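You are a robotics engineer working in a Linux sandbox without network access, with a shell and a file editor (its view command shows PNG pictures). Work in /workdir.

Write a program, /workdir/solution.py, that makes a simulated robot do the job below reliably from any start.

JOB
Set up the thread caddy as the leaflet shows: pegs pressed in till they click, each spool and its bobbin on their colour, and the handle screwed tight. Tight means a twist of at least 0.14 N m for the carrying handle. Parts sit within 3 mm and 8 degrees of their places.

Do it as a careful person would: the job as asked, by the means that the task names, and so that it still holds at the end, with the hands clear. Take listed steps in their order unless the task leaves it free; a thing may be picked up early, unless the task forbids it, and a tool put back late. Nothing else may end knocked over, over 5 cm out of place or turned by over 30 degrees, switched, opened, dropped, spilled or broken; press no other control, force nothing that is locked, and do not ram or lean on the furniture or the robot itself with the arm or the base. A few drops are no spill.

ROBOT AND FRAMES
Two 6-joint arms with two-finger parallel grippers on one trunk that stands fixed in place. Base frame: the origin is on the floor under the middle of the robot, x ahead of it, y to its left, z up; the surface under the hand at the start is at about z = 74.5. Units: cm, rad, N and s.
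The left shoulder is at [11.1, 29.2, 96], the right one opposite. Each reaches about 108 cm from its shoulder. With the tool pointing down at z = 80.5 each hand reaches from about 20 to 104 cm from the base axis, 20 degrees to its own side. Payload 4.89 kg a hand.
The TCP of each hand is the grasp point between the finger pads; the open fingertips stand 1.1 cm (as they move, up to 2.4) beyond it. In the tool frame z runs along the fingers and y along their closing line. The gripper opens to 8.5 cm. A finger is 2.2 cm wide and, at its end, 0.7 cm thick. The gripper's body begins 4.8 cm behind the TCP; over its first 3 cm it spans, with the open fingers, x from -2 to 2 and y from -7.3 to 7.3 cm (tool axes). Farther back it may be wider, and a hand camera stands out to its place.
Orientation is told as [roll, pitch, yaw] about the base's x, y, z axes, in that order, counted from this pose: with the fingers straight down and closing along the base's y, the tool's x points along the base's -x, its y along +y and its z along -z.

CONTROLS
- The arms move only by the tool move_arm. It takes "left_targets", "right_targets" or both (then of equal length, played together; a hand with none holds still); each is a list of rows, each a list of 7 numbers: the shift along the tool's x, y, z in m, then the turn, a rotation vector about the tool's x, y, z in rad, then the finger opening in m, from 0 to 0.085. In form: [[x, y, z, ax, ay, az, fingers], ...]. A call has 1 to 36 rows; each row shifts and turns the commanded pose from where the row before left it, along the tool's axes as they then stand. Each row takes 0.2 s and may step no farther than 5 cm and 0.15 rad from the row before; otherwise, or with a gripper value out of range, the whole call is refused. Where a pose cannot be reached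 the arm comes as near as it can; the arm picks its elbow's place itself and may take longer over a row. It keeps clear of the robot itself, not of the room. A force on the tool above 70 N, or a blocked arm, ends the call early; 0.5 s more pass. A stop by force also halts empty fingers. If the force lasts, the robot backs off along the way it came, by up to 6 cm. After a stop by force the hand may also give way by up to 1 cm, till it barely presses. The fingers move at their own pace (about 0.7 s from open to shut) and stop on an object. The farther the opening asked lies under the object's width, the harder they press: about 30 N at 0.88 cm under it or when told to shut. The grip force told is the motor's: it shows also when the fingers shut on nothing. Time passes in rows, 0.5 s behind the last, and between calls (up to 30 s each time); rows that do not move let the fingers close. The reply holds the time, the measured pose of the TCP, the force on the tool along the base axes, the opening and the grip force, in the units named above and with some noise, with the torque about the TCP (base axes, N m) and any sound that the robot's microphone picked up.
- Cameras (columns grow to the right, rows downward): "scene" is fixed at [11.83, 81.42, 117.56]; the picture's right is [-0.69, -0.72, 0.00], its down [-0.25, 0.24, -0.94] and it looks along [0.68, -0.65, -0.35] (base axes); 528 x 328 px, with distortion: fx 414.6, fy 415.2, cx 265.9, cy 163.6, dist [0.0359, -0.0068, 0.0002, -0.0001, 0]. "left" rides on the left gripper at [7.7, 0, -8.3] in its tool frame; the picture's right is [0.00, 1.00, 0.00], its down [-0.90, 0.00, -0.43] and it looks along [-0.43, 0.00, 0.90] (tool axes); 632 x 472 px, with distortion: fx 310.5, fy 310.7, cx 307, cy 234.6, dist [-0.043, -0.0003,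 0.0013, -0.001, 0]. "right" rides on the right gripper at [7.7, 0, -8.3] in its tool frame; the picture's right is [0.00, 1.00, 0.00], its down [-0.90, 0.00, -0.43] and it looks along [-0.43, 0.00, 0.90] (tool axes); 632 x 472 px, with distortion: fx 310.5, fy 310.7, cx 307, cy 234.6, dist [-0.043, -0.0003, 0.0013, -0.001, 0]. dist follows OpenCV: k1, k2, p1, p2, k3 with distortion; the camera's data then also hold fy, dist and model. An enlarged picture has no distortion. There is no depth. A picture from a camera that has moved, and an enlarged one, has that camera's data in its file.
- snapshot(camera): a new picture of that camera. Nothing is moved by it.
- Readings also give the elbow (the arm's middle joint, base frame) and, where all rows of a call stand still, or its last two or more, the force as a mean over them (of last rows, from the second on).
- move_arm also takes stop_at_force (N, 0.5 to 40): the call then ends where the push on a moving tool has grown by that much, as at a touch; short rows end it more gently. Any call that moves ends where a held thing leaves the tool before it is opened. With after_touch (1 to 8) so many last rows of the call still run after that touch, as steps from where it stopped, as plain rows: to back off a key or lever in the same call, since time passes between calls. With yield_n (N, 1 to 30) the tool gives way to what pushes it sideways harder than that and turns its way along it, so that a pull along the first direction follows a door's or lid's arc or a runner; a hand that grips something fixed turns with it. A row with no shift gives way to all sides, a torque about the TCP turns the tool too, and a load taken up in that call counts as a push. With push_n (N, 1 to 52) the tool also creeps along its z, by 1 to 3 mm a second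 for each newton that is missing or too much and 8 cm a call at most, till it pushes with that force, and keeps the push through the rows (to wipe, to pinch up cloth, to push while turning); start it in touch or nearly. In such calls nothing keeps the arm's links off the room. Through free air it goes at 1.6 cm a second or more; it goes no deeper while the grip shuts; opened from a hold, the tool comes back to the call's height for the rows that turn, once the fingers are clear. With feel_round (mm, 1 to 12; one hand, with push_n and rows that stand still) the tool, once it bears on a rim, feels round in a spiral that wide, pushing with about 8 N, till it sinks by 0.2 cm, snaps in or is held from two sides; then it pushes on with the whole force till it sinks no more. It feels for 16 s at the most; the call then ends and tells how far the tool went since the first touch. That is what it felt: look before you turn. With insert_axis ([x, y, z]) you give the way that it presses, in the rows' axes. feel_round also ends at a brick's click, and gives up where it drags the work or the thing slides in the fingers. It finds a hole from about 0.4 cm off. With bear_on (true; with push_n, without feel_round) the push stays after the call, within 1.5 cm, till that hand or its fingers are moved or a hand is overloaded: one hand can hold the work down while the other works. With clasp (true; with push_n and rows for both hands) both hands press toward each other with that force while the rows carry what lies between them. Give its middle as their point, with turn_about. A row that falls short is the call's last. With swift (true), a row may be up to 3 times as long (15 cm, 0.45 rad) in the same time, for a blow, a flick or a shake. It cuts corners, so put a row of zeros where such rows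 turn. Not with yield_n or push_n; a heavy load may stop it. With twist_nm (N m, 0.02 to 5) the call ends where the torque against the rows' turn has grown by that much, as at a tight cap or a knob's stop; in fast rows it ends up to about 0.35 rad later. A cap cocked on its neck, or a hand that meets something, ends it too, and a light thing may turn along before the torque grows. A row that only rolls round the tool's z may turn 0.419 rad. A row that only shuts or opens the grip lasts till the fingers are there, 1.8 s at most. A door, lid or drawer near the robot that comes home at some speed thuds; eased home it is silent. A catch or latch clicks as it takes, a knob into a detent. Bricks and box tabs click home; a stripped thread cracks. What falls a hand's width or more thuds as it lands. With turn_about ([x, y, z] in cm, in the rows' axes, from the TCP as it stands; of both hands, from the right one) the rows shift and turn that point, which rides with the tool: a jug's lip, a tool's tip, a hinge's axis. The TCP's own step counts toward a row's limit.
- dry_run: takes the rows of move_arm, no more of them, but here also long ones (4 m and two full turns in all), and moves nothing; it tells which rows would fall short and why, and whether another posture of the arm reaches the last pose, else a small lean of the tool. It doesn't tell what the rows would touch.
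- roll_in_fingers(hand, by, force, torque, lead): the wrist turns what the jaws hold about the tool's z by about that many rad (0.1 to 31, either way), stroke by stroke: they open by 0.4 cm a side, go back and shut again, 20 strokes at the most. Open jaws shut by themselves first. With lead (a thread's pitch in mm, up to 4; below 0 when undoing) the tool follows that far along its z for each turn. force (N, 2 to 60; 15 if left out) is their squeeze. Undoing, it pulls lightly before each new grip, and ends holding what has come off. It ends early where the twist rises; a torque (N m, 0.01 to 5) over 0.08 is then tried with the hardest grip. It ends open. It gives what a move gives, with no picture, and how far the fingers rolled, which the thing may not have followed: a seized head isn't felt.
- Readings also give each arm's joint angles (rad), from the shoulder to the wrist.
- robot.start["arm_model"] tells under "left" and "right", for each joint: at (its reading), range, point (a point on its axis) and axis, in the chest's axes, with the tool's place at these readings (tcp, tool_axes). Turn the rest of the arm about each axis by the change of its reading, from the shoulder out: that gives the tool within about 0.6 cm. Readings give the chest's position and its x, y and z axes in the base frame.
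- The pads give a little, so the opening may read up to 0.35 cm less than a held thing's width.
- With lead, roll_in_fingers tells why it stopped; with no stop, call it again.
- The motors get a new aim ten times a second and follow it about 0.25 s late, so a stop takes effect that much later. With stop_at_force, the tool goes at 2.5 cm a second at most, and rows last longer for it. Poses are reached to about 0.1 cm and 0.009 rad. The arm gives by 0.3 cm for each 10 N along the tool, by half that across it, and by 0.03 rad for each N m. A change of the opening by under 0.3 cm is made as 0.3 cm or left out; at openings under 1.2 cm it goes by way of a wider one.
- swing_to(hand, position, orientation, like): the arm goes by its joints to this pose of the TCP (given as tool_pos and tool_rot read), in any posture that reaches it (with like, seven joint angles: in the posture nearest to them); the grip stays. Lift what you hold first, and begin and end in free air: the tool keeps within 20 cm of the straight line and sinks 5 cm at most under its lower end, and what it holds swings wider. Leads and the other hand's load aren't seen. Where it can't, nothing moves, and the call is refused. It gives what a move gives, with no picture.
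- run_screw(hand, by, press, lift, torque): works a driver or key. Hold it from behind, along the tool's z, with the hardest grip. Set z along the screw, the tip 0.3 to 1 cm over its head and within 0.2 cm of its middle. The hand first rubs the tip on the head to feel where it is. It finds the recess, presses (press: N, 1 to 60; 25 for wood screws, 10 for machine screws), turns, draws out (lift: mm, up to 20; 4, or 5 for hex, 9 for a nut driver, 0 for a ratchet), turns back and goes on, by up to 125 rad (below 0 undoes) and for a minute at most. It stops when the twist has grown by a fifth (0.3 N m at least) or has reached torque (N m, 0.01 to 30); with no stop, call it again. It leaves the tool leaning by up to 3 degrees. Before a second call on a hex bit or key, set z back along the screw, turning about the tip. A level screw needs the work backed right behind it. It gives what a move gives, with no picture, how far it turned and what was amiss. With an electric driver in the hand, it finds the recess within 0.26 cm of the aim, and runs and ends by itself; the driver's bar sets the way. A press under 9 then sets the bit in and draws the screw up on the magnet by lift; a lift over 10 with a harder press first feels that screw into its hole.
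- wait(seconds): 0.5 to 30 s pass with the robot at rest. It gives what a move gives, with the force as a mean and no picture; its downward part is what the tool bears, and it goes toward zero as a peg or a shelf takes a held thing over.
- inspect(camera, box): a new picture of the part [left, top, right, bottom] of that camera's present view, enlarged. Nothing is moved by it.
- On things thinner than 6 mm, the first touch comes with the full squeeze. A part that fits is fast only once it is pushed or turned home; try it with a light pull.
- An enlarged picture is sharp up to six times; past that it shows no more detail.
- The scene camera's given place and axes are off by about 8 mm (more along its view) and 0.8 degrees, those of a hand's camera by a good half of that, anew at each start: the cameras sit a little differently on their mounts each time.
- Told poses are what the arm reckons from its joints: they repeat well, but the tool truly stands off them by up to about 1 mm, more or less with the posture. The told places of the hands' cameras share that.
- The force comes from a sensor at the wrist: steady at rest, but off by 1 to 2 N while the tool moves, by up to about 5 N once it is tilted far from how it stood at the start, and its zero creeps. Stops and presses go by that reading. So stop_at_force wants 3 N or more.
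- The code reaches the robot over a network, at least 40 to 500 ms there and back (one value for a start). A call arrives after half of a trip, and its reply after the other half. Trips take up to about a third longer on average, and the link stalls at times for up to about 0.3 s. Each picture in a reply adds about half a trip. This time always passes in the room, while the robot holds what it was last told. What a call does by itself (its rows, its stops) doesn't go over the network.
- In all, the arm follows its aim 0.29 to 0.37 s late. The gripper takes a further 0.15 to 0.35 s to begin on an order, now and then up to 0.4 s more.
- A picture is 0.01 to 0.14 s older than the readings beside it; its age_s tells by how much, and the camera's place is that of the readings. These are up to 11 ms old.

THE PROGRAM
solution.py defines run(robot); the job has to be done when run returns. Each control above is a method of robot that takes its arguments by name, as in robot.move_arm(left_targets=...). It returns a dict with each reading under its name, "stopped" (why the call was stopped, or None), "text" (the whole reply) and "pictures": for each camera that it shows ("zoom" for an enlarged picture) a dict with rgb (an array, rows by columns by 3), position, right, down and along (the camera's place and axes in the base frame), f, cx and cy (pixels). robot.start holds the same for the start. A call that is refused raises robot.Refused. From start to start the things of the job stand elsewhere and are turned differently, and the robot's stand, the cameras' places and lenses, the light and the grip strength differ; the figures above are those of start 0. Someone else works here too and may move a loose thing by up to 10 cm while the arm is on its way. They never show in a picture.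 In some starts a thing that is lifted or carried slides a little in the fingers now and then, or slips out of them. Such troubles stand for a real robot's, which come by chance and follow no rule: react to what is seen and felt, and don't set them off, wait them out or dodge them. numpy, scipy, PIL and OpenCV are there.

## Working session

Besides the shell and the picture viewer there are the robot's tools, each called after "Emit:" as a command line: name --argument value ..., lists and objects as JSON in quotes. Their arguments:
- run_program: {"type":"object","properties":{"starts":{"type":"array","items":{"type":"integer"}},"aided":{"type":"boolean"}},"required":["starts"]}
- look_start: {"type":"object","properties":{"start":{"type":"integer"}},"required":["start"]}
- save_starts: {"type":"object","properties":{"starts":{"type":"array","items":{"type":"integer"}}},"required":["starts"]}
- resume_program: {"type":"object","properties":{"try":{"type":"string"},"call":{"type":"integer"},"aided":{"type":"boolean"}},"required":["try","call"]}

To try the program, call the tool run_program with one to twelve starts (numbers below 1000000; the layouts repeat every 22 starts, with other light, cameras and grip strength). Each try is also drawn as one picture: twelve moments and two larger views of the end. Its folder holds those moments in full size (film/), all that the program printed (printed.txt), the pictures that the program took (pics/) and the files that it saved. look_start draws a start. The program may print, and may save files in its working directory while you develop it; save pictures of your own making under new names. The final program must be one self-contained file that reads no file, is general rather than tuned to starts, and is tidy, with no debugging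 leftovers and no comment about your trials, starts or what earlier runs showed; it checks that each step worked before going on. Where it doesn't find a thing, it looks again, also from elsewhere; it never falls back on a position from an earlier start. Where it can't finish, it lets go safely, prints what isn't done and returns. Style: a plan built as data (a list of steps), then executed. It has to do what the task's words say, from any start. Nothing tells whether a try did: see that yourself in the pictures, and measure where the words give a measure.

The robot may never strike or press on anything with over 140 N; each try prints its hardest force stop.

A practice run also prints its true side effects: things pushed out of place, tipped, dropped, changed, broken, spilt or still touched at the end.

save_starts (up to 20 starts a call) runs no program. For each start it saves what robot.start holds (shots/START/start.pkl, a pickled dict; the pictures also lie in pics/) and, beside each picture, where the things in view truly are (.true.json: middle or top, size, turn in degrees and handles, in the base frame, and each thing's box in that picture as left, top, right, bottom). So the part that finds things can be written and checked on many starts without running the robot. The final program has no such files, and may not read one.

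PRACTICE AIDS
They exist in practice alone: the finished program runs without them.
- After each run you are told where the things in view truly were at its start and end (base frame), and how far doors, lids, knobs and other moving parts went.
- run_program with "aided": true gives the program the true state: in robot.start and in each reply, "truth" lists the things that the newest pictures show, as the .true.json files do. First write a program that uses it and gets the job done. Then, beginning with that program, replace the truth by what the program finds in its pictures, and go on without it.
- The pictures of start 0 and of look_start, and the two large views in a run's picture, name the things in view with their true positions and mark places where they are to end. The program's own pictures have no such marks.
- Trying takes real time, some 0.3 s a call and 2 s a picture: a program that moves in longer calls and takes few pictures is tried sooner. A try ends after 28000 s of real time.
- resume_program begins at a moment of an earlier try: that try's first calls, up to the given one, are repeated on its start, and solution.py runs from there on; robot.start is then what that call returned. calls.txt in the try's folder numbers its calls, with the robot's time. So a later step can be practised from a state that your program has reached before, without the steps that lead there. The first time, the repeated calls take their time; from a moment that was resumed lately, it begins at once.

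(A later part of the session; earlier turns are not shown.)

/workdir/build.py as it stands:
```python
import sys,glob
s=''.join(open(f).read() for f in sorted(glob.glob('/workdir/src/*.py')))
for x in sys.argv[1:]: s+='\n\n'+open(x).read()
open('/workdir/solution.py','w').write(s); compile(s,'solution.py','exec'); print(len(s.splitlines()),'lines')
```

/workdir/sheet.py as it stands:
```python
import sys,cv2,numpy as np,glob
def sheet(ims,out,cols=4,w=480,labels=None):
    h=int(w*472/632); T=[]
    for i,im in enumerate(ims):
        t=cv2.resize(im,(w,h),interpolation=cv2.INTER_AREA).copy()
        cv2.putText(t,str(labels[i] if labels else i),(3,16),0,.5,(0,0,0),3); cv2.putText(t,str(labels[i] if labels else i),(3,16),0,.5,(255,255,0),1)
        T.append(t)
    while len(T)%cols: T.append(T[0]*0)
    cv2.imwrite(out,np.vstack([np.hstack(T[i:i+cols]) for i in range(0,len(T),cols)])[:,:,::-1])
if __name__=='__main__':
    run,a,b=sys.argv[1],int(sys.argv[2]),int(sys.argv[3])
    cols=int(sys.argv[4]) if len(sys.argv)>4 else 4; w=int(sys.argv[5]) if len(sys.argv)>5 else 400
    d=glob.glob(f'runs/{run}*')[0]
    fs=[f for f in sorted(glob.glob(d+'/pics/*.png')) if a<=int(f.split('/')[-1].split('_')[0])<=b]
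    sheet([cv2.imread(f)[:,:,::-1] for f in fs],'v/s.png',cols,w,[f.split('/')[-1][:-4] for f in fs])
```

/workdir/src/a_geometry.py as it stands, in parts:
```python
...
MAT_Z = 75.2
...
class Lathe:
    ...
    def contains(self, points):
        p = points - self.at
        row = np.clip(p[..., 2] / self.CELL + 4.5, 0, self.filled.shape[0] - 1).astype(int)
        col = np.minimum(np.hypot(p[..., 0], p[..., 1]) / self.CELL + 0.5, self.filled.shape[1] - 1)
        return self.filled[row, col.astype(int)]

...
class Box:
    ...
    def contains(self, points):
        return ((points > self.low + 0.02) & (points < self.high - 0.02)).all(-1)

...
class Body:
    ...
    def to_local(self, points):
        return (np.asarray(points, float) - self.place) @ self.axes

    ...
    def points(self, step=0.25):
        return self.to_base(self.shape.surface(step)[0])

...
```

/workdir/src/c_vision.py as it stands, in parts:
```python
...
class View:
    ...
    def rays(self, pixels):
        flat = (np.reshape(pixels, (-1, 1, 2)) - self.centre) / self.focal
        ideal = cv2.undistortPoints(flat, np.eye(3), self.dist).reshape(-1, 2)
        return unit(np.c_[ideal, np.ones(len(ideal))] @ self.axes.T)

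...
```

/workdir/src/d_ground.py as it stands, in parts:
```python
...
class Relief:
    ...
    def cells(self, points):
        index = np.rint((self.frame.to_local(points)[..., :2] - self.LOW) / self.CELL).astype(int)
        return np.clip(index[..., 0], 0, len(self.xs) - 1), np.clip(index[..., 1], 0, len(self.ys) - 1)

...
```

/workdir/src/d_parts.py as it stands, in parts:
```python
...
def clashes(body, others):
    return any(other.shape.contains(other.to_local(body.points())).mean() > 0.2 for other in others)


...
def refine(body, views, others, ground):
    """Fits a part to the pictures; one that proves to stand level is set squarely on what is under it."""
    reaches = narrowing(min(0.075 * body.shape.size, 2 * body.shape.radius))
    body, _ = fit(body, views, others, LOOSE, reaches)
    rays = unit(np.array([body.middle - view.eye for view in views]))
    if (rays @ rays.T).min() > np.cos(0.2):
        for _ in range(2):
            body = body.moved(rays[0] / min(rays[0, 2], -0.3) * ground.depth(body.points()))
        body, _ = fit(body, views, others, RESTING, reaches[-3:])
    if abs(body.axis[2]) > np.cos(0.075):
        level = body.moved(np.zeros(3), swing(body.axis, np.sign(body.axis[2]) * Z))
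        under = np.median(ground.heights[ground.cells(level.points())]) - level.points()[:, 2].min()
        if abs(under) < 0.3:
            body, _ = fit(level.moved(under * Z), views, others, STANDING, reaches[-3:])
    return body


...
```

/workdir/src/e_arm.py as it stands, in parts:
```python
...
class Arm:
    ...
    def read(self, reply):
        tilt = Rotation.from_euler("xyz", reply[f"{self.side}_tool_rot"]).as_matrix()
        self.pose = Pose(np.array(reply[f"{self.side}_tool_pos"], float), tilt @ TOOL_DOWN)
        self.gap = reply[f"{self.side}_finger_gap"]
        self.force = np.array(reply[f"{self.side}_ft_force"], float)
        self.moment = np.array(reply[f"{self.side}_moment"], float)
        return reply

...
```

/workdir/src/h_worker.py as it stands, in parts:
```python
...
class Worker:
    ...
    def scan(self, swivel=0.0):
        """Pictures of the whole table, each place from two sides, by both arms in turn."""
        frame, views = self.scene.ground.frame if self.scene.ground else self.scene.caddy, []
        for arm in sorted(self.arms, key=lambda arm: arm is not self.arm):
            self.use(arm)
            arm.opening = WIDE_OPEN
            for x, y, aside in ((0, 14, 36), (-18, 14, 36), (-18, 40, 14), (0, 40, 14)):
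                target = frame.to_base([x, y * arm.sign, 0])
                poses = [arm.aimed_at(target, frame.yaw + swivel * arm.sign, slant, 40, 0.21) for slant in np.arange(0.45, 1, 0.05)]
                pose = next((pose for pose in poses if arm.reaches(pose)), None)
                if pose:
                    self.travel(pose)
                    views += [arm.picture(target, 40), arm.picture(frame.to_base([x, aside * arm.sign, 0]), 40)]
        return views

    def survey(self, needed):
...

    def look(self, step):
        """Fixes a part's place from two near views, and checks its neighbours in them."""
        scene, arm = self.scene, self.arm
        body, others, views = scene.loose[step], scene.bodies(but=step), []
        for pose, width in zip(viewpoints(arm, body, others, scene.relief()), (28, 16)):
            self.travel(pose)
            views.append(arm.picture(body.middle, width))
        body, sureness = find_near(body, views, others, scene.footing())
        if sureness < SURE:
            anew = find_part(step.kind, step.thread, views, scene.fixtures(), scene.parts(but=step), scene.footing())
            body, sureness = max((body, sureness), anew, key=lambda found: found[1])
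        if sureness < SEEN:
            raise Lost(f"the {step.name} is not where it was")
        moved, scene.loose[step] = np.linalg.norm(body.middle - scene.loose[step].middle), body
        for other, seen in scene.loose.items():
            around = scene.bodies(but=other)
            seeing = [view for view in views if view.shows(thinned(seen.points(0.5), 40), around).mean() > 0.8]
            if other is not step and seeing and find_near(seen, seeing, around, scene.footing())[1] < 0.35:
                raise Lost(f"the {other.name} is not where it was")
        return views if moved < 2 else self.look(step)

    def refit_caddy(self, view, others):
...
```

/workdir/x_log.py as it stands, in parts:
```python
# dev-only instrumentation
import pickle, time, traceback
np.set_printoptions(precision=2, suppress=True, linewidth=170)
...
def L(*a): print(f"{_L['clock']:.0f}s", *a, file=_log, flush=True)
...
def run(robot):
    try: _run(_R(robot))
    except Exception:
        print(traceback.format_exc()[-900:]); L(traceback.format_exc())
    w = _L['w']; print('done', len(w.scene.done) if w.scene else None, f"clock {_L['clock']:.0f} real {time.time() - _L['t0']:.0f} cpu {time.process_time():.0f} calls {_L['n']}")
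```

Emit:
run_program --starts '[22,23,24,25]' --aided true

```text
start 22: the program ran to its end; ended at 138 s after 55 calls; force stops 0; side effects: none; picture: runs/015_start22/film.png
truly, at the start (base frame, cm): red spool middle [65.6, 53.8, 77.4], turned -105.0 degrees; red bobbin middle [59.4, -19.9, 75.1], turned -117.0 degrees; yellow spool middle [60.0, 54.2, 77.4], turned 124.0 degrees; yellow bobbin middle [62.2, -12.4, 75.8], turned 118.0 degrees; green spool middle [71.4, 51.2, 77.4], turned 126.0 degrees; green bobbin middle [81.9, -25.2, 75.8], turned -22.0 degrees; blue spool middle [75.4, 31.3, 77.4], turned -14.0 degrees; blue bobbin middle [66.3, -24.1, 75.8], turned -115.0 degrees; purple spool middle [68.2, 31.7, 77.4], turned 20.0 degrees; purple bobbin middle [75.6, -11.8, 75.8], turned 33.0 degrees; pincushion middle [87.6, 50.8, 77.2], turned 143.0 degrees; thimble middle [89.6, -7.6, 76.4], turned -127.0 degrees; tape measure middle [87.4, -15.2, 76.3], turned 137.0 degrees; spool peg middle [62.6, 20.5, 79.4], turned -85.0 degrees; spool peg middle [63.0, 16.0, 79.4], turned -85.0 degrees; spool peg middle [63.3, 11.5, 79.4], turned -85.0 degrees
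truly, at the end (base frame, cm): red spool middle [65.6, 53.8, 77.4], turned -105.0 degrees; red bobbin middle [59.4, -19.9, 75.1], turned -117.0 degrees; yellow spool middle [60.0, 54.2, 77.4], turned 124.0 degrees; yellow bobbin middle [62.2, -12.4, 75.8], turned 118.0 degrees; green spool middle [71.4, 51.2, 77.4], turned 126.0 degrees; green bobbin middle [81.9, -25.2, 75.8], turned -22.0 degrees; blue spool middle [75.4, 31.3, 77.4], turned -14.0 degrees; blue bobbin middle [66.3, -24.1, 75.8], turned -115.0 degrees; purple spool middle [68.2, 31.7, 77.4], turned 20.0 degrees; purple bobbin middle [75.6, -11.8, 75.8], turned 33.0 degrees; pincushion middle [87.6, 50.8, 77.2], turned 143.0 degrees; thimble middle [89.6, -7.6, 76.4], turned -127.0 degrees; tape measure middle [87.4, -15.2, 76.3], turned 137.0 degrees; spool peg middle [62.6, 20.5, 79.4], turned -85.0 degrees; spool peg middle [63.0, 16.0, 79.4], turned -85.0 degrees; spool peg middle [63.3, 11.5, 79.4], turned -85.0 degrees
137s TROUBLE peg of the red hole fetch no way to take the peg of the red hole
Traceback (most recent call last):
  File "solution.py", line 1741, in run
    try: _run(_R(robot))
         ~~~~^^^^^^^^^^^
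  File "solution.py", line 1655, in run
    worker.do(step)
    ~~~~~~~~~^^^^^^
  File "solution.py", line 1691, in g
    try: r = f(s, *a, **k)
             ~^^^^^^^^^^^^
  File "solution.py", line 1621, in do
    transfer = self.fetch(step)
  File "solution.py", line 1691, in g
    try: r = f(s, *a, **k)
             ~^^^^^^^^^^^^
  File "solution.py", line 1510, in fetch
    raise Trouble(f"no way to take the {step.name}")
<run_path>.Trouble: no way to take the peg of the red hole

done 0 clock 137 real 219 cpu 71 calls 55

start 23: the program ran to its end; ended at 187 s after 79 calls; force stops 0; side effects: none; picture: runs/015_start23/film.png
truly, at the start (base frame, cm): red spool middle [71.6, 47.4, 77.4], turned -164.0 degrees; red bobbin middle [60.7, 2.2, 75.8], turned 71.0 degrees; yellow spool middle [62.5, 26.8, 77.4], turned 86.0 degrees; yellow bobbin middle [85.8, -26.6, 75.8], turned 61.0 degrees; green spool middle [57.7, 50.7, 76.0], turned -164.0 degrees; green bobbin middle [70.4, -34.3, 75.8], turned 45.0 degrees; blue spool middle [64.9, 50.8, 77.0], turned 115.0 degrees; blue bobbin middle [75.2, -34.4, 75.8], turned 136.0 degrees; purple spool middle [73.5, 31.9, 77.4], turned -42.0 degrees; purple bobbin middle [89.3, -9.1, 75.8], turned 2.0 degrees; pincushion middle [82.8, 36.4, 77.2], turned 38.0 degrees; thimble middle [93.5, -14.7, 76.4], turned -167.0 degrees; tape measure middle [92.9, -20.0, 76.3], turned -153.0 degrees; spool peg middle [63.5, 14.1, 79.4], turned -80.0 degrees; spool peg middle [64.4, 9.6, 79.4], turned -80.0 degrees; spool peg middle [65.2, 5.2, 79.4], turned -80.0 degrees
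truly, at the end (base frame, cm): red spool middle [71.6, 47.4, 77.4], turned -164.0 degrees; red bobbin middle [60.7, 2.2, 75.8], turned 71.0 degrees; yellow spool middle [62.5, 26.8, 77.4], turned 86.0 degrees; yellow bobbin middle [85.8, -26.6, 75.8], turned 61.0 degrees; green spool middle [57.7, 50.7, 76.0], turned -164.0 degrees; green bobbin middle [70.4, -34.3, 75.8], turned 45.0 degrees; blue spool middle [64.9, 50.8, 77.0], turned 115.0 degrees; blue bobbin middle [75.2, -34.4, 75.8], turned 136.0 degrees; purple spool middle [73.5, 31.9, 77.4], turned -42.0 degrees; purple bobbin middle [89.3, -9.1, 75.8], turned 2.0 degrees; pincushion middle [82.8, 36.4, 77.2], turned 38.0 degrees; thimble middle [93.5, -14.7, 76.4], turned -167.0 degrees; tape measure middle [92.9, -20.0, 76.3], turned -153.0 degrees; spool peg middle [63.5, 14.1, 79.4], turned -80.0 degrees; spool peg middle [64.4, 9.6, 79.4], turned -80.0 degrees; spool peg middle [65.0, 5.1, 79.5], turned -80.0 degrees
187s TROUBLE peg of the red hole fetch the fingers met something on their way to the peg of the red hole
Traceback (most recent call last):
  File "solution.py", line 1741, in run
    try: _run(_R(robot))
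         ~~~~^^^^^^^^^^^
  File "solution.py", line 1655, in run
    worker.do(step)
    ~~~~~~~~~^^^^^^
  File "solution.py", line 1691, in g
    try: r = f(s, *a, **k)
             ~^^^^^^^^^^^^
  File "solution.py", line 1621, in do
    transfer = self.fetch(step)
  File "solution.py", line 1691, in g
    try: r = f(s, *a, **k)
             ~^^^^^^^^^^^^
  File "solution.py", line 1519, in fetch
    raise Lost(f"the fingers met something on their way to the {step.name}")
<run_path>.Lost: the fingers met something on their way to the peg of the red hole

done 0 clock 187 real 276 cpu 78 calls 79

start 24: the program ran to its end; ended at 121 s after 55 calls; force stops 0; side effects: none; picture: runs/015_start24/film.png
truly, at the start (base frame, cm): red spool middle [44.3, 28.1, 77.4], turned -172.0 degrees; red bobbin middle [62.7, -27.4, 75.8], turned 100.0 degrees; yellow spool middle [47.7, 43.0, 77.4], turned -144.0 degrees; yellow bobbin middle [49.3, -32.5, 75.8], turned 1.0 degrees; green spool middle [62.3, 44.7, 77.4], turned 3.0 degrees; green bobbin middle [55.8, -36.8, 75.8], turned 105.0 degrees; blue spool middle [46.2, 6.5, 77.4], turned 150.0 degrees; blue bobbin middle [62.8, -36.8, 75.8], turned 129.0 degrees; purple spool middle [49.9, 30.9, 77.4], turned -129.0 degrees; purple bobbin middle [57.1, -14.3, 75.8], turned 4.0 degrees; pincushion middle [72.3, 26.7, 77.2], turned 48.0 degrees; thimble middle [73.3, -17.2, 76.4], turned 48.0 degrees; tape measure middle [72.8, -32.0, 76.3], turned -14.0 degrees; spool peg middle [49.8, 11.8, 79.4], turned -87.0 degrees; spool peg middle [50.0, 7.3, 79.4], turned -87.0 degrees; spool peg middle [50.2, 2.9, 79.4], turned -87.0 degrees
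truly, at the end (base frame, cm): red spool middle [44.3, 28.1, 77.4], turned -172.0 degrees; red bobbin middle [62.7, -27.4, 75.8], turned 100.0 degrees; yellow spool middle [47.7, 43.0, 77.4], turned -144.0 degrees; yellow bobbin middle [49.3, -32.5, 75.8], turned 1.0 degrees; green spool middle [62.3, 44.7, 77.4], turned 3.0 degrees; green bobbin middle [55.8, -36.8, 75.8], turned 105.0 degrees; blue spool middle [46.2, 6.5, 77.4], turned 150.0 degrees; blue bobbin middle [62.8, -36.8, 75.8], turned 129.0 degrees; purple spool middle [49.9, 30.9, 77.4], turned -129.0 degrees; purple bobbin middle [57.1, -14.3, 75.8], turned 4.0 degrees; pincushion middle [72.3, 26.7, 77.2], turned 48.0 degrees; thimble middle [73.3, -17.2, 76.4], turned 48.0 degrees; tape measure middle [72.8, -32.0, 76.3], turned -14.0 degrees; spool peg middle [49.8, 11.8, 79.4], turned -87.0 degrees; spool peg middle [50.0, 7.3, 79.4], turned -87.0 degrees; spool peg middle [50.2, 2.9, 79.4], turned -87.0 degrees
121s TROUBLE peg of the red hole fetch no way to take the peg of the red hole
Traceback (most recent call last):
  File "solution.py", line 1741, in run
    try: _run(_R(robot))
         ~~~~^^^^^^^^^^^
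  File "solution.py", line 1655, in run
    worker.do(step)
    ~~~~~~~~~^^^^^^
  File "solution.py", line 1691, in g
    try: r = f(s, *a, **k)
             ~^^^^^^^^^^^^
  File "solution.py", line 1621, in do
    transfer = self.fetch(step)
  File "solution.py", line 1691, in g
    try: r = f(s, *a, **k)
             ~^^^^^^^^^^^^
  File "solution.py", line 1510, in fetch
    raise Trouble(f"no way to take the {step.name}")
<run_path>.Trouble: no way to take the peg of the red hole

done 0 clock 121 real 193 cpu 55 calls 55

start 25: the program ran to its end; ended at 126 s after 55 calls; force stops 0; side effects: none; picture: runs/015_start25/film.png
truly, at the start (base frame, cm): red spool middle [61.0, 42.5, 77.4], turned 85.0 degrees; red bobbin middle [66.5, -10.9, 75.8], turned 163.0 degrees; yellow spool middle [70.2, 46.9, 77.0], turned -124.0 degrees; yellow bobbin middle [86.7, -36.6, 75.8], turned -118.0 degrees; green spool middle [77.0, 25.4, 77.4], turned -80.0 degrees; green bobbin middle [63.6, -20.2, 75.5], turned -45.0 degrees; blue spool middle [69.3, 38.9, 77.4], turned -8.0 degrees; blue bobbin middle [64.8, -0.8, 75.8], turned -29.0 degrees; purple spool middle [76.4, 41.1, 77.4], turned 96.0 degrees; purple bobbin middle [93.5, -19.2, 75.8], turned 42.0 degrees; pincushion middle [83.1, 41.2, 77.2], turned 169.0 degrees; thimble middle [81.3, -18.0, 76.4], turned 154.0 degrees; tape measure middle [88.0, -29.6, 76.3], turned -96.0 degrees; spool peg middle [67.3, 10.6, 79.4], turned -86.0 degrees; spool peg middle [67.6, 6.1, 79.4], turned -86.0 degrees; spool peg middle [67.9, 1.7, 79.4], turned -86.0 degrees
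truly, at the end (base frame, cm): red spool middle [61.0, 42.5, 77.4], turned 85.0 degrees; red bobbin middle [66.5, -10.9, 75.8], turned 163.0 degrees; yellow spool middle [70.2, 46.9, 77.0], turned -124.0 degrees; yellow bobbin middle [86.7, -36.6, 75.8], turned -118.0 degrees; green spool middle [77.0, 25.4, 77.4], turned -80.0 degrees; green bobbin middle [63.6, -20.2, 75.5], turned -45.0 degrees; blue spool middle [69.3, 38.9, 77.4], turned -8.0 degrees; blue bobbin middle [64.8, -0.8, 75.8], turned -29.0 degrees; purple spool middle [76.4, 41.1, 77.4], turned 96.0 degrees; purple bobbin middle [93.5, -19.2, 75.8], turned 42.0 degrees; pincushion middle [83.1, 41.2, 77.2], turned 169.0 degrees; thimble middle [81.3, -18.0, 76.4], turned 154.0 degrees; tape measure middle [88.0, -29.6, 76.3], turned -96.0 degrees; spool peg middle [67.3, 10.6, 79.4], turned -86.0 degrees; spool peg middle [67.6, 6.1, 79.4], turned -86.0 degrees; spool peg middle [67.9, 1.7, 79.4], turned -86.0 degrees
126s TROUBLE peg of the red hole fetch no way to take the peg of the red hole
Traceback (most recent call last):
  File "solution.py", line 1741, in run
    try: _run(_R(robot))
         ~~~~^^^^^^^^^^^
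  File "solution.py", line 1655, in run
    worker.do(step)
    ~~~~~~~~~^^^^^^
  File "solution.py", line 1691, in g
    try: r = f(s, *a, **k)
             ~^^^^^^^^^^^^
  File "solution.py", line 1621, in do
    transfer = self.fetch(step)
  File "solution.py", line 1691, in g
    try: r = f(s, *a, **k)
             ~^^^^^^^^^^^^
  File "solution.py", line 1510, in fetch
    raise Trouble(f"no way to take the {step.name}")
<run_path>.Trouble: no way to take the peg of the red hole

done 0 clock 126 real 202 cpu 56 calls 55
```

```bash
cd /workdir && cut -c1-900 runs/015_start22/log.txt | head -8; cut -c1-900 runs/015_start23/log.txt | head -14; cat > sj.py <<'E'
import sys,glob,cv2
from sheet import sheet
d=sorted(glob.glob(f'runs/{sys.argv[1]}'))[0]
fs=sorted(f for p in sys.argv[4:] for f in glob.glob(f'{d}/{p}.jpg'))
sheet([cv2.imread(f)[:,:,::-1] for f in fs],'v/s.png',int(sys.argv[2]),int(sys.argv[3]),[f.split('/')[-1][:-4] for f in fs])
E
python sj.py '015*22' 4 480 '*'
```

```text
24s mount right [ 0.03  0.12 -0.01 -0.01  0.01  0.  ] [82.57 13.11 75.2 ]
47s mount left [ 0.43 -0.02  0.27  0.    0.    0.  ] [82.58 13.09 75.2 ]
80s survey pegr err[-0.67  9.    0.03] tilt 0.2/0 | pegy err[-0.67  9.    0.03] tilt 0.2/0 | pegg err[-0.67  9.    0.03] tilt 0.2/0 | pegb err[-0.67  9.    0.03] tilt 0.2/0 | pegp err[-0.67  9.    0.03] tilt 0.2/0 | spor err[-0.01 -0.01  0.  ] tilt 0.0/0 | spoy err[0.05 0.03 0.  ] tilt 0.0/0 | spog err[0.03 0.06 0.  ] tilt 0.0/0 | spob err[-0.01 -0.    0.  ] tilt 0.0/0 | spop err[0.03 0.01 0.  ] tilt 0.0/0 | bobr err[ 0.03  0.02 -0.  ] tilt 0.0/0 | boby err[ 0.02 -0.02  0.  ] tilt 0.0/0 | bobg err[0.05 0.04 0.  ] tilt 0.0/0 | bobb err[ 0.   -0.02  0.  ] tilt 0.0/0 | bobp err[ 0.03 -0.03  0.  ] tilt 0.0/0 | pin err[ 0.07 -0.01  0.  ] tilt 0.0/0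 | thi err[-0.02  0.04 -0.05] tilt 0.0/0 | tap err[ 0.13  0.12 -0.05] tilt 0.0/0 | han 
80s == peg of the red hole real 161
120s  look r moved [-0.04  0.01  0.  ] err[-0.71  9.02  0.03] tilt 0.1/0 e 0.72
137s  look l moved [ 0.01 -0.    0.03] err[-0.71  9.02  0.06] tilt 0.1/0 e 0.65
137s TROUBLE in fetch no way to take the peg of the red hole
137s Traceback (most recent call last):
22s mount right [-0.08 -0.06 -0.27 -0.    0.02 -0.01] [84.12  8.69 75.2 ]
43s mount left [ 0.39  0.24  0.78 -0.   -0.    0.  ] [84.16  8.61 75.2 ]
73s survey pegr err[-1.56  8.82 -0.04] tilt 0.2/0 | pegy err[-1.56  8.82 -0.04] tilt 0.2/0 | pegg err[-1.56  8.82 -0.04] tilt 0.2/0 | pegb err[-1.56  8.82 -0.04] tilt 0.2/0 | pegp err[-1.56  8.82 -0.04] tilt 0.2/0 | spor err[-0.01 -0.11 -0.  ] tilt 0.0/0 | spoy err[ 0.07 -0.04  0.  ] tilt 0.0/0 | spog err[ 0.   -0.   -0.11] tilt 89.5/90 | spob err[ 0.02 -0.1  -0.08] tilt 16.3/17 | spop err[ 0.04 -0.01 -0.  ] tilt 0.0/0 | bobr err[ 0.05 -0.04  0.  ] tilt 0.0/0 | boby err[ 0.05 -0.01  0.  ] tilt 0.0/0 | bobg err[ 0.07  0.02 -0.  ] tilt 0.0/0 | bobb err[-0.03 -0.04 -0.  ] tilt 0.0/0 | bobp err[0.04 0.02 0.  ] tilt 0.0/0 | pin err[ 0.13 -0.05  0.  ] tilt 0.0/0 | thi err[ 0.01 -0.05 -0.05] tilt 0.0/0 | tap err[ 0.07  0.01 -0.05] tilt 0.0/0 | han 
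73s == peg of the red hole real 154
111s  look r moved [-0.12  0.09  0.05] err[-1.68  8.91  0.01] tilt 0.1/0 e 0.79
177s  look l moved [-0.06 -0.06 -0.21] err[ 0.77 -4.44  0.15] tilt 0.3/0 e 0.68
177s  look l moved [-3.09  3.8   2.95] err[ 0.77 -4.44  0.15] tilt 0.3/0 e 0.68
177s  look l moved [10.66 -7.3   4.02] err[ 0.77 -4.44  0.15] tilt 0.3/0 e 0.68
177s  look l moved [ 0.81 -7.93 -0.98] err[ 0.77 -4.44  0.15] tilt 0.3/0 e 0.68
177s  look l moved [ 12.46 -16.02   1.21] err[ 0.77 -4.44  0.15] tilt 0.3/0 e 0.68
177s  look l moved [  2.46 -13.35   0.14] err[ 0.77 -4.44  0.15] tilt 0.3/0 e 0.68
185s    call 78 move {'stop_at_force': 5} z 81.21 F [ 0.5 -0.2  0.7] Mz 0.01 gap 3.28 stopped in row 16 (left hand): the force on the tool changed by as muc 
187s TROUBLE in fetch the fingers met something on their way to the peg of the red hole
187s Traceback (most recent call last):
```

View /workdir/v/s.png

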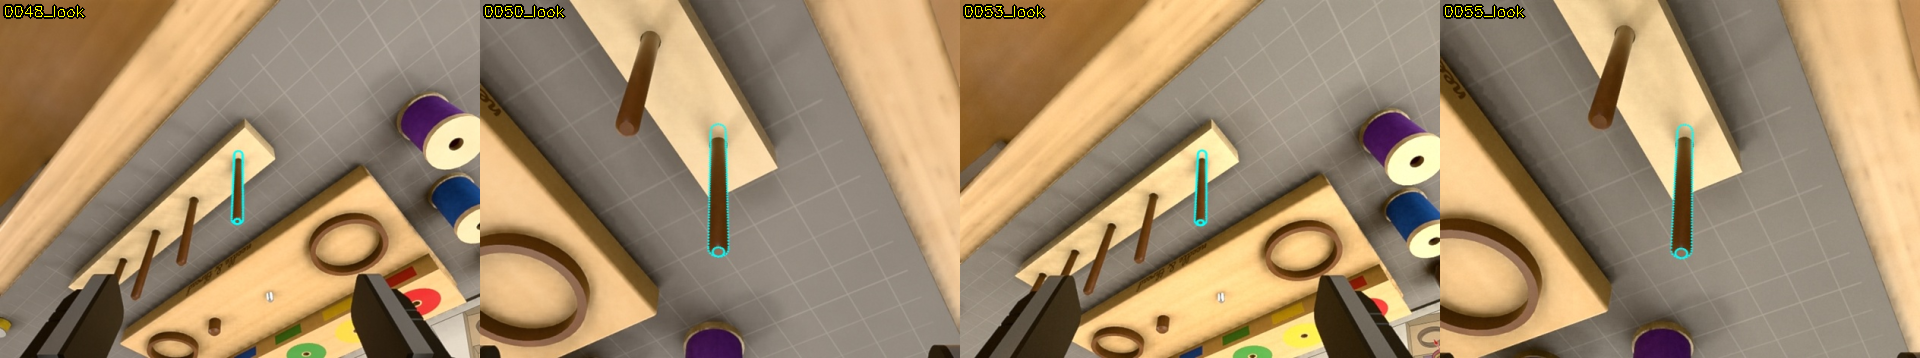

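```bash
cd /workdir && python - <<'E'
p='src/d_parts.py'; s=open(p).read()
s=s.replace('''    return any(other.shape.contains(other.to_local(body.points())).mean() > 0.2 for other in others)''','''    """Whether a part would lie largely inside one of the others."""
    core = body.middle + 0.7 * (body.points() - body.middle)
    return any(other.shape.contains(other.to_local(core)).mean() > 0.25 for other in others)''')
s=s.replace('''    if (rays @ rays.T).min() > np.cos(0.2):''','''    if (rays @ rays.T).min() > np.cos(0.2) and ground.heights[ground.cells(body.middle)] < MAT_Z + 1:''')
open(p,'w').write(s)
p='src/h_worker.py'; s=open(p).read()
s=s.replace('''        moved, scene.loose[step] = np.linalg.norm(body.middle - scene.loose[step].middle), body
''','''        moved, scene.loose[step] = np.linalg.norm(body.middle - scene.loose[step].middle), body
        if moved > 2 and first:
            return self.look(step, False)
''').replace("        return views if moved < 2 else self.look(step)\n","        return views\n").replace("def look(self, step):","def look(self, step, first=True):")
open(p,'w').write(s)
p='x_log.py'; s=open(p).read()
s=s.replace("print(traceback.format_exc()[-900:]); L(traceback.format_exc())","print(traceback.format_exc()[-400:] if not isinstance(sys.exc_info()[1], Trouble) else ''); L(traceback.format_exc())").replace("import pickle, time, traceback","import pickle, time, traceback, sys")
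open(p,'w').write(s)
E
python build.py x_log.py
```

```text
1748 lines
```

Emit:
run_program --starts '[22,23,24,25]' --aided true

```text
start 22: the program ran to its end; ended at 147 s after 58 calls; force stops 0; side effects: caddy peg1 is still touched; picture: runs/016_start22/film.png
truly, at the start (base frame, cm): red spool middle [65.6, 53.8, 77.4], turned -105.0 degrees; red bobbin middle [59.4, -19.9, 75.1], turned -117.0 degrees; yellow spool middle [60.0, 54.2, 77.4], turned 124.0 degrees; yellow bobbin middle [62.2, -12.4, 75.8], turned 118.0 degrees; green spool middle [71.4, 51.2, 77.4], turned 126.0 degrees; green bobbin middle [81.9, -25.2, 75.8], turned -22.0 degrees; blue spool middle [75.4, 31.3, 77.4], turned -14.0 degrees; blue bobbin middle [66.3, -24.1, 75.8], turned -115.0 degrees; purple spool middle [68.2, 31.7, 77.4], turned 20.0 degrees; purple bobbin middle [75.6, -11.8, 75.8], turned 33.0 degrees; pincushion middle [87.6, 50.8, 77.2], turned 143.0 degrees; thimble middle [89.6, -7.6, 76.4], turned -127.0 degrees; tape measure middle [87.4, -15.2, 76.3], turned 137.0 degrees; spool peg middle [62.6, 20.5, 79.4], turned -85.0 degrees; spool peg middle [63.0, 16.0, 79.4], turned -85.0 degrees; spool peg middle [63.3, 11.5, 79.4], turned -85.0 degrees
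truly, at the end (base frame, cm): red spool middle [65.6, 53.8, 77.4], turned -105.0 degrees; red bobbin middle [59.4, -19.9, 75.1], turned -117.0 degrees; yellow spool middle [60.1, 54.2, 77.4], turned 124.0 degrees; yellow bobbin middle [62.2, -12.4, 75.8], turned 118.0 degrees; green spool middle [71.4, 51.2, 77.4], turned 126.0 degrees; green bobbin middle [81.9, -25.2, 75.8], turned -22.0 degrees; blue spool middle [75.4, 31.3, 77.4], turned -14.0 degrees; blue bobbin middle [66.3, -24.1, 75.8], turned -115.0 degrees; purple spool middle [68.2, 31.7, 77.4], turned 20.0 degrees; purple bobbin middle [75.6, -11.8, 75.8], turned 33.0 degrees; pincushion middle [87.6, 50.8, 77.2], turned 143.0 degrees; thimble middle [89.6, -7.6, 76.4], turned -127.0 degrees; tape measure middle [87.4, -15.2, 76.3], turned 137.0 degrees; spool peg middle [79.8, 24.8, 81.0], turned -23.0 degrees; spool peg middle [63.0, 16.0, 79.4], turned -85.0 degrees; spool peg middle [63.3, 11.5, 79.4], turned -85.0 degrees
146s TROUBLE peg of the red hole refit_caddy the caddy is not where it was

done 0 clock 146 real 284 cpu 99 calls 58

start 23: the program ran to its end; ended at 155 s after 67 calls; force stops 0; side effects: none; picture: runs/016_start23/film.png
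truly, at the start (base frame, cm): red spool middle [71.6, 47.4, 77.4], turned -164.0 degrees; red bobbin middle [60.7, 2.2, 75.8], turned 71.0 degrees; yellow spool middle [62.5, 26.8, 77.4], turned 86.0 degrees; yellow bobbin middle [85.8, -26.6, 75.8], turned 61.0 degrees; green spool middle [57.7, 50.7, 76.0], turned -164.0 degrees; green bobbin middle [70.4, -34.3, 75.8], turned 45.0 degrees; blue spool middle [64.9, 50.8, 77.0], turned 115.0 degrees; blue bobbin middle [75.2, -34.4, 75.8], turned 136.0 degrees; purple spool middle [73.5, 31.9, 77.4], turned -42.0 degrees; purple bobbin middle [89.3, -9.1, 75.8], turned 2.0 degrees; pincushion middle [82.8, 36.4, 77.2], turned 38.0 degrees; thimble middle [93.5, -14.7, 76.4], turned -167.0 degrees; tape measure middle [92.9, -20.0, 76.3], turned -153.0 degrees; spool peg middle [63.5, 14.1, 79.4], turned -80.0 degrees; spool peg middle [64.4, 9.6, 79.4], turned -80.0 degrees; spool peg middle [65.2, 5.2, 79.4], turned -80.0 degrees
truly, at the end (base frame, cm): red spool middle [71.6, 47.4, 77.4], turned -164.0 degrees; red bobbin middle [60.7, 2.2, 75.8], turned 71.0 degrees; yellow spool middle [62.5, 26.8, 77.4], turned 86.0 degrees; yellow bobbin middle [85.8, -26.6, 75.8], turned 61.0 degrees; green spool middle [57.7, 50.7, 76.0], turned -164.0 degrees; green bobbin middle [70.5, -34.3, 75.8], turned 45.0 degrees; blue spool middle [64.9, 50.8, 77.0], turned 115.0 degrees; blue bobbin middle [75.2, -34.4, 75.8], turned 136.0 degrees; purple spool middle [73.5, 31.9, 77.4], turned -42.0 degrees; purple bobbin middle [89.3, -9.1, 75.8], turned 2.0 degrees; pincushion middle [82.8, 36.4, 77.2], turned 38.0 degrees; thimble middle [93.5, -14.7, 76.4], turned -167.0 degrees; tape measure middle [92.9, -20.0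, 76.3], turned -153.0 degrees; spool peg middle [82.1, 20.1, 81.6], turned -5.0 degrees; spool peg middle [64.4, 9.6, 79.4], turned -80.0 degrees; spool peg middle [65.2, 5.2, 79.4], turned -80.0 degrees
155s TROUBLE peg of the red hole go a move fell short (None)

done 0 clock 155 real 313 cpu 102 calls 67

start 24: the program ran to its end; ended at 151 s after 79 calls; force stops 0; side effects: none; picture: runs/016_start24/film.png
truly, at the start (base frame, cm): red spool middle [44.3, 28.1, 77.4], turned -172.0 degrees; red bobbin middle [62.7, -27.4, 75.8], turned 100.0 degrees; yellow spool middle [47.7, 43.0, 77.4], turned -144.0 degrees; yellow bobbin middle [49.3, -32.5, 75.8], turned 1.0 degrees; green spool middle [62.3, 44.7, 77.4], turned 3.0 degrees; green bobbin middle [55.8, -36.8, 75.8], turned 105.0 degrees; blue spool middle [46.2, 6.5, 77.4], turned 150.0 degrees; blue bobbin middle [62.8, -36.8, 75.8], turned 129.0 degrees; purple spool middle [49.9, 30.9, 77.4], turned -129.0 degrees; purple bobbin middle [57.1, -14.3, 75.8], turned 4.0 degrees; pincushion middle [72.3, 26.7, 77.2], turned 48.0 degrees; thimble middle [73.3, -17.2, 76.4], turned 48.0 degrees; tape measure middle [72.8, -32.0, 76.3], turned -14.0 degrees; spool peg middle [49.8, 11.8, 79.4], turned -87.0 degrees; spool peg middle [50.0, 7.3, 79.4], turned -87.0 degrees; spool peg middle [50.2, 2.9, 79.4], turned -87.0 degrees
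truly, at the end (base frame, cm): red spool middle [44.3, 28.1, 77.4], turned -172.0 degrees; red bobbin middle [62.7, -27.4, 75.8], turned 100.0 degrees; yellow spool middle [47.7, 43.0, 77.4], turned -144.0 degrees; yellow bobbin middle [49.3, -32.5, 75.8], turned 1.0 degrees; green spool middle [62.3, 44.7, 77.4], turned 3.0 degrees; green bobbin middle [55.8, -36.8, 75.8], turned 105.0 degrees; blue spool middle [46.2, 6.5, 77.4], turned 150.0 degrees; blue bobbin middle [62.8, -36.8, 75.8], turned 129.0 degrees; purple spool middle [49.9, 30.9, 77.4], turned -129.0 degrees; purple bobbin middle [57.1, -14.3, 75.8], turned 4.0 degrees; pincushion middle [72.3, 26.7, 77.2], turned 48.0 degrees; thimble middle [73.3, -17.2, 76.4], turned 48.0 degrees; tape measure middle [72.8, -32.0, 76.3], turned -14.0 degrees; spool peg middle [69.0, 15.3, 81.5], turned -148.0 degrees; spool peg middle [50.0, 7.3, 79.4], turned -87.0 degrees; spool peg middle [50.2, 2.9, 79.4], turned -87.0 degrees
151s TROUBLE peg of the red hole go a move fell short (None)

done 0 clock 151 real 308 cpu 73 calls 79

start 25: the program ran to its end; ended at 152 s after 69 calls; force stops 0; side effects: none; picture: runs/016_start25/film.png
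truly, at the start (base frame, cm): red spool middle [61.0, 42.5, 77.4], turned 85.0 degrees; red bobbin middle [66.5, -10.9, 75.8], turned 163.0 degrees; yellow spool middle [70.2, 46.9, 77.0], turned -124.0 degrees; yellow bobbin middle [86.7, -36.6, 75.8], turned -118.0 degrees; green spool middle [77.0, 25.4, 77.4], turned -80.0 degrees; green bobbin middle [63.6, -20.2, 75.5], turned -45.0 degrees; blue spool middle [69.3, 38.9, 77.4], turned -8.0 degrees; blue bobbin middle [64.8, -0.8, 75.8], turned -29.0 degrees; purple spool middle [76.4, 41.1, 77.4], turned 96.0 degrees; purple bobbin middle [93.5, -19.2, 75.8], turned 42.0 degrees; pincushion middle [83.1, 41.2, 77.2], turned 169.0 degrees; thimble middle [81.3, -18.0, 76.4], turned 154.0 degrees; tape measure middle [88.0, -29.6, 76.3], turned -96.0 degrees; spool peg middle [67.3, 10.6, 79.4], turned -86.0 degrees; spool peg middle [67.6, 6.1, 79.4], turned -86.0 degrees; spool peg middle [67.9, 1.7, 79.4], turned -86.0 degrees
truly, at the end (base frame, cm): red spool middle [61.0, 42.5, 77.4], turned 85.0 degrees; red bobbin middle [66.5, -10.9, 75.8], turned 163.0 degrees; yellow spool middle [70.2, 46.9, 77.0], turned -124.0 degrees; yellow bobbin middle [86.7, -36.6, 75.8], turned -118.0 degrees; green spool middle [77.0, 25.4, 77.4], turned -80.0 degrees; green bobbin middle [63.6, -20.2, 75.5], turned -45.0 degrees; blue spool middle [69.3, 38.9, 77.4], turned -8.0 degrees; blue bobbin middle [64.8, -0.8, 75.8], turned -29.0 degrees; purple spool middle [76.4, 41.1, 77.4], turned 96.0 degrees; purple bobbin middle [93.5, -19.2, 75.8], turned 42.0 degrees; pincushion middle [83.1, 41.2, 77.2], turned 169.0 degrees; thimble middle [81.3, -18.0, 76.4], turned 154.0 degrees; tape measure middle [88.0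, -29.6, 76.3], turned -96.0 degrees; spool peg middle [86.4, 14.7, 81.5], turned -10.0 degrees; spool peg middle [67.6, 6.1, 79.4], turned -86.0 degrees; spool peg middle [67.9, 1.7, 79.4], turned -86.0 degrees
152s TROUBLE peg of the red hole go a move fell short (None)

done 0 clock 152 real 291 cpu 74 calls 69
```

```bash
cd /workdir && for s in 22 23 24; do grep -v '^ *\(File\|try\|~\|\^\|worker\|self\|raise\|transfer\|r = \|return\)' runs/016_start$s/log.txt | cut -c1-230 | sed -n '4,22p'; done; python sj.py '016*22' 3 620 '*load'
```

```text
83s == peg of the red hole real 222
125s  look l moved [-0.04 -0.    0.04] err[-0.65  8.99  0.02] tilt 0.2/0 e 0.63
139s    call 54 move {'stop_at_force': 5} z 80.17 F [ 0.3  0.6 -0.7] Mz 0.01 gap 3.28  
143s  fetched l[0.1 h0.0 p0.1/0.0 q0.0/0.0] lean 0.00 gap 0.61
146s  load shift(tool) [0.63 0.07 1.33] turn [0.044, 0.16, -0.001] sup 0.60 err[17.6  13.24  3.77] tilt 9.9/0
146s TROUBLE in refit_caddy the caddy is not where it was
146s Traceback (most recent call last):
<run_path>.Lost: the caddy is not where it was

77s == peg of the red hole real 225
119s  look l moved [-0.06  0.04  0.1 ] err[-1.62  8.82  0.05] tilt 0.3/0 e 0.64
132s    call 54 move {'stop_at_force': 5} z 80.16 F [ 0.1 -0.2  0.6] Mz 0.0 gap 3.28  
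135s  fetched l[0.1 h0.0 p0.1/0.0 q0.0/0.0] lean 0.00 gap 0.59
139s  load shift(tool) [ 0.01 -0.03  0.  ] turn [0.002, -0.004, -0.0] sup 0.51 err[16.81 14.8   5.01] tilt 0.5/0
139s  caddy [0.06 0.02 0.  ] sup 0.91
143s    call 60 move {'stop_at_force': 4} z 82.86 F [ 0.  -1.  -1.4] Mz 0.0 gap 0.59 stopped in row 7 (left hand): the force on the tool changed by as much 
143s  seated, off [ 0.   -0.02  0.65]
152s    call 65 move {'stop_at_force': 5} z 88.39 F [ 0.2 -1.   0.4] Mz 0.01 gap 0.0 stopped in row 11 (left hand): the force on the tool changed by as muc 
154s    call 66 move {'push_n': 20} z 87.87 F [ 0.5 -0.4 20.3] Mz 0.0 gap 0.0  heard: snap
155s TROUBLE in go a move fell short (None)
155s Traceback (most recent call last):
<run_path>.Trouble: a move fell short (None)

71s == peg of the red hole real 190
109s  look r moved [-0.05  0.    0.11] err[-0.38  8.95  0.06] tilt 0.2/0 e 0.70
116s    call 53 move {'stop_at_force': 5} z 80.19 F [-1.   1.1 -0.6] Mz 0.0 gap 3.36  
120s  fetched r[0.0 h0.0 p0.0/0.0 q0.0/0.0] lean 0.00 gap 0.6
122s  load shift(tool) [0.07 0.   0.  ] turn [-0.004, -0.003, -0.0] sup 0.64 err[18.77 12.39  5.1 ] tilt 0.4/0
122s  caddy [-0.02 -0.    0.  ] sup 0.97
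126s    call 59 move {'stop_at_force': 4} z 83.56 F [-1.4  0.1 -0.1] Mz 0.0 gap 0.6 stopped in row 5 (right hand): the force on the tool changed by as muc 
127s  load shift(tool) [-0.02 -0.01  0.  ] turn [-0.0, -0.001, -0.0] sup 0.65 err[18.86 12.44  4.53] tilt 0.4/0
127s  caddy [0.05 0.02 0.  ] sup 0.97
130s    call 63 move {'stop_at_force': 4} z 83.07 F [-0.9  0.4 -3.9] Mz 0.01 gap 0.6 stopped in row 7 (right hand): the force on the tool changed by as muc 
131s  load shift(tool) [0.03 0.04 0.  ] turn [-0.003, 0.023, -0.0] sup 0.52 err[18.8  12.48  4.63] tilt 1.6/0
131s  caddy [-0.06  0.01 -0.  ] sup 0.94
133s    call 67 move {'stop_at_force': 4} z 83.6 F [-0.9  0.7 -0.5] Mz 0.01 gap 0.6 stopped in row 3 (right hand): the force on the tool changed by as muc 
134s  load shift(tool) [-0.1  -0.03  0.  ] turn [0.003, 0.007, -0.0] sup 0.60 err[18.95 12.48  4.52] tilt 0.5/0
134s  caddy [ 0.04 -0.    0.  ] sup 0.96
137s    call 71 move {'stop_at_force': 4} z 82.97 F [ 0.6  1.9 -4. ] Mz -0.02 gap 0.6 stopped in row 7 (right hand): the force on the tool changed by as muc 
139s    call 72 move {'stop_at_force': 8} z 82.82 F [-3.1 -0.2  6.3] Mz -0.02 gap 0.6  
139s  seated, off [-0.06 -0.05  0.64]
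148s    call 77 move {'stop_at_force': 5} z 88.37 F [-0.9  0.4  0.3] Mz 0.02 gap 0.0 stopped in row 11 (right hand): the force on the tool changed by as mu 
```

View /workdir/v/s.png

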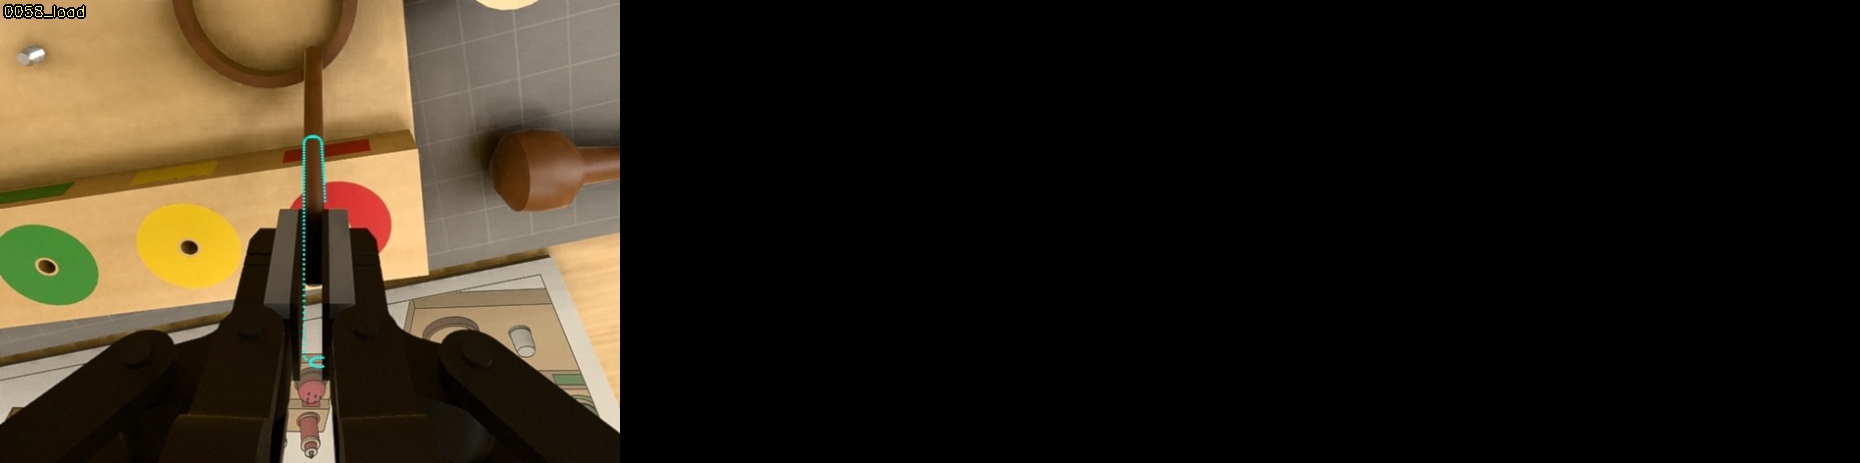

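```bash
cd /workdir && tail -9 runs/016_start22/calls.txt | cut -c1-250; ls runs/016_start22/film runs/016_start22/pics | tail -32 | tr '\n' ' '
```

```text
50 125.4 s move_arm
51 125.6 s inspect
52 134.3 s move_arm
53 134.5 s inspect
54 138.9 s move_arm
55 140.9 s move_arm
56 142.7 s move_arm
57 146.2 s move_arm
58 146.4 s inspect
037_zoom.json 037_zoom.png 038_zoom.json 038_zoom.png 040_zoom.json 040_zoom.png 041_zoom.json 041_zoom.png 045_zoom.json 045_zoom.png 046_zoom.json 046_zoom.png 049_zoom.json 049_zoom.png 050_zoom.json 050_zoom.png 053_zoom.json 053_zoom.png 054_zoom.json 054_zoom.png 056_zoom.json 056_zoom.png 057_zoom.json 057_zoom.png 061_zoom.json 061_zoom.png 064_zoom.json 064_zoom.png 067_zoom.json 067_zoom.png 073_zoom.json 073_zoom.png 
```

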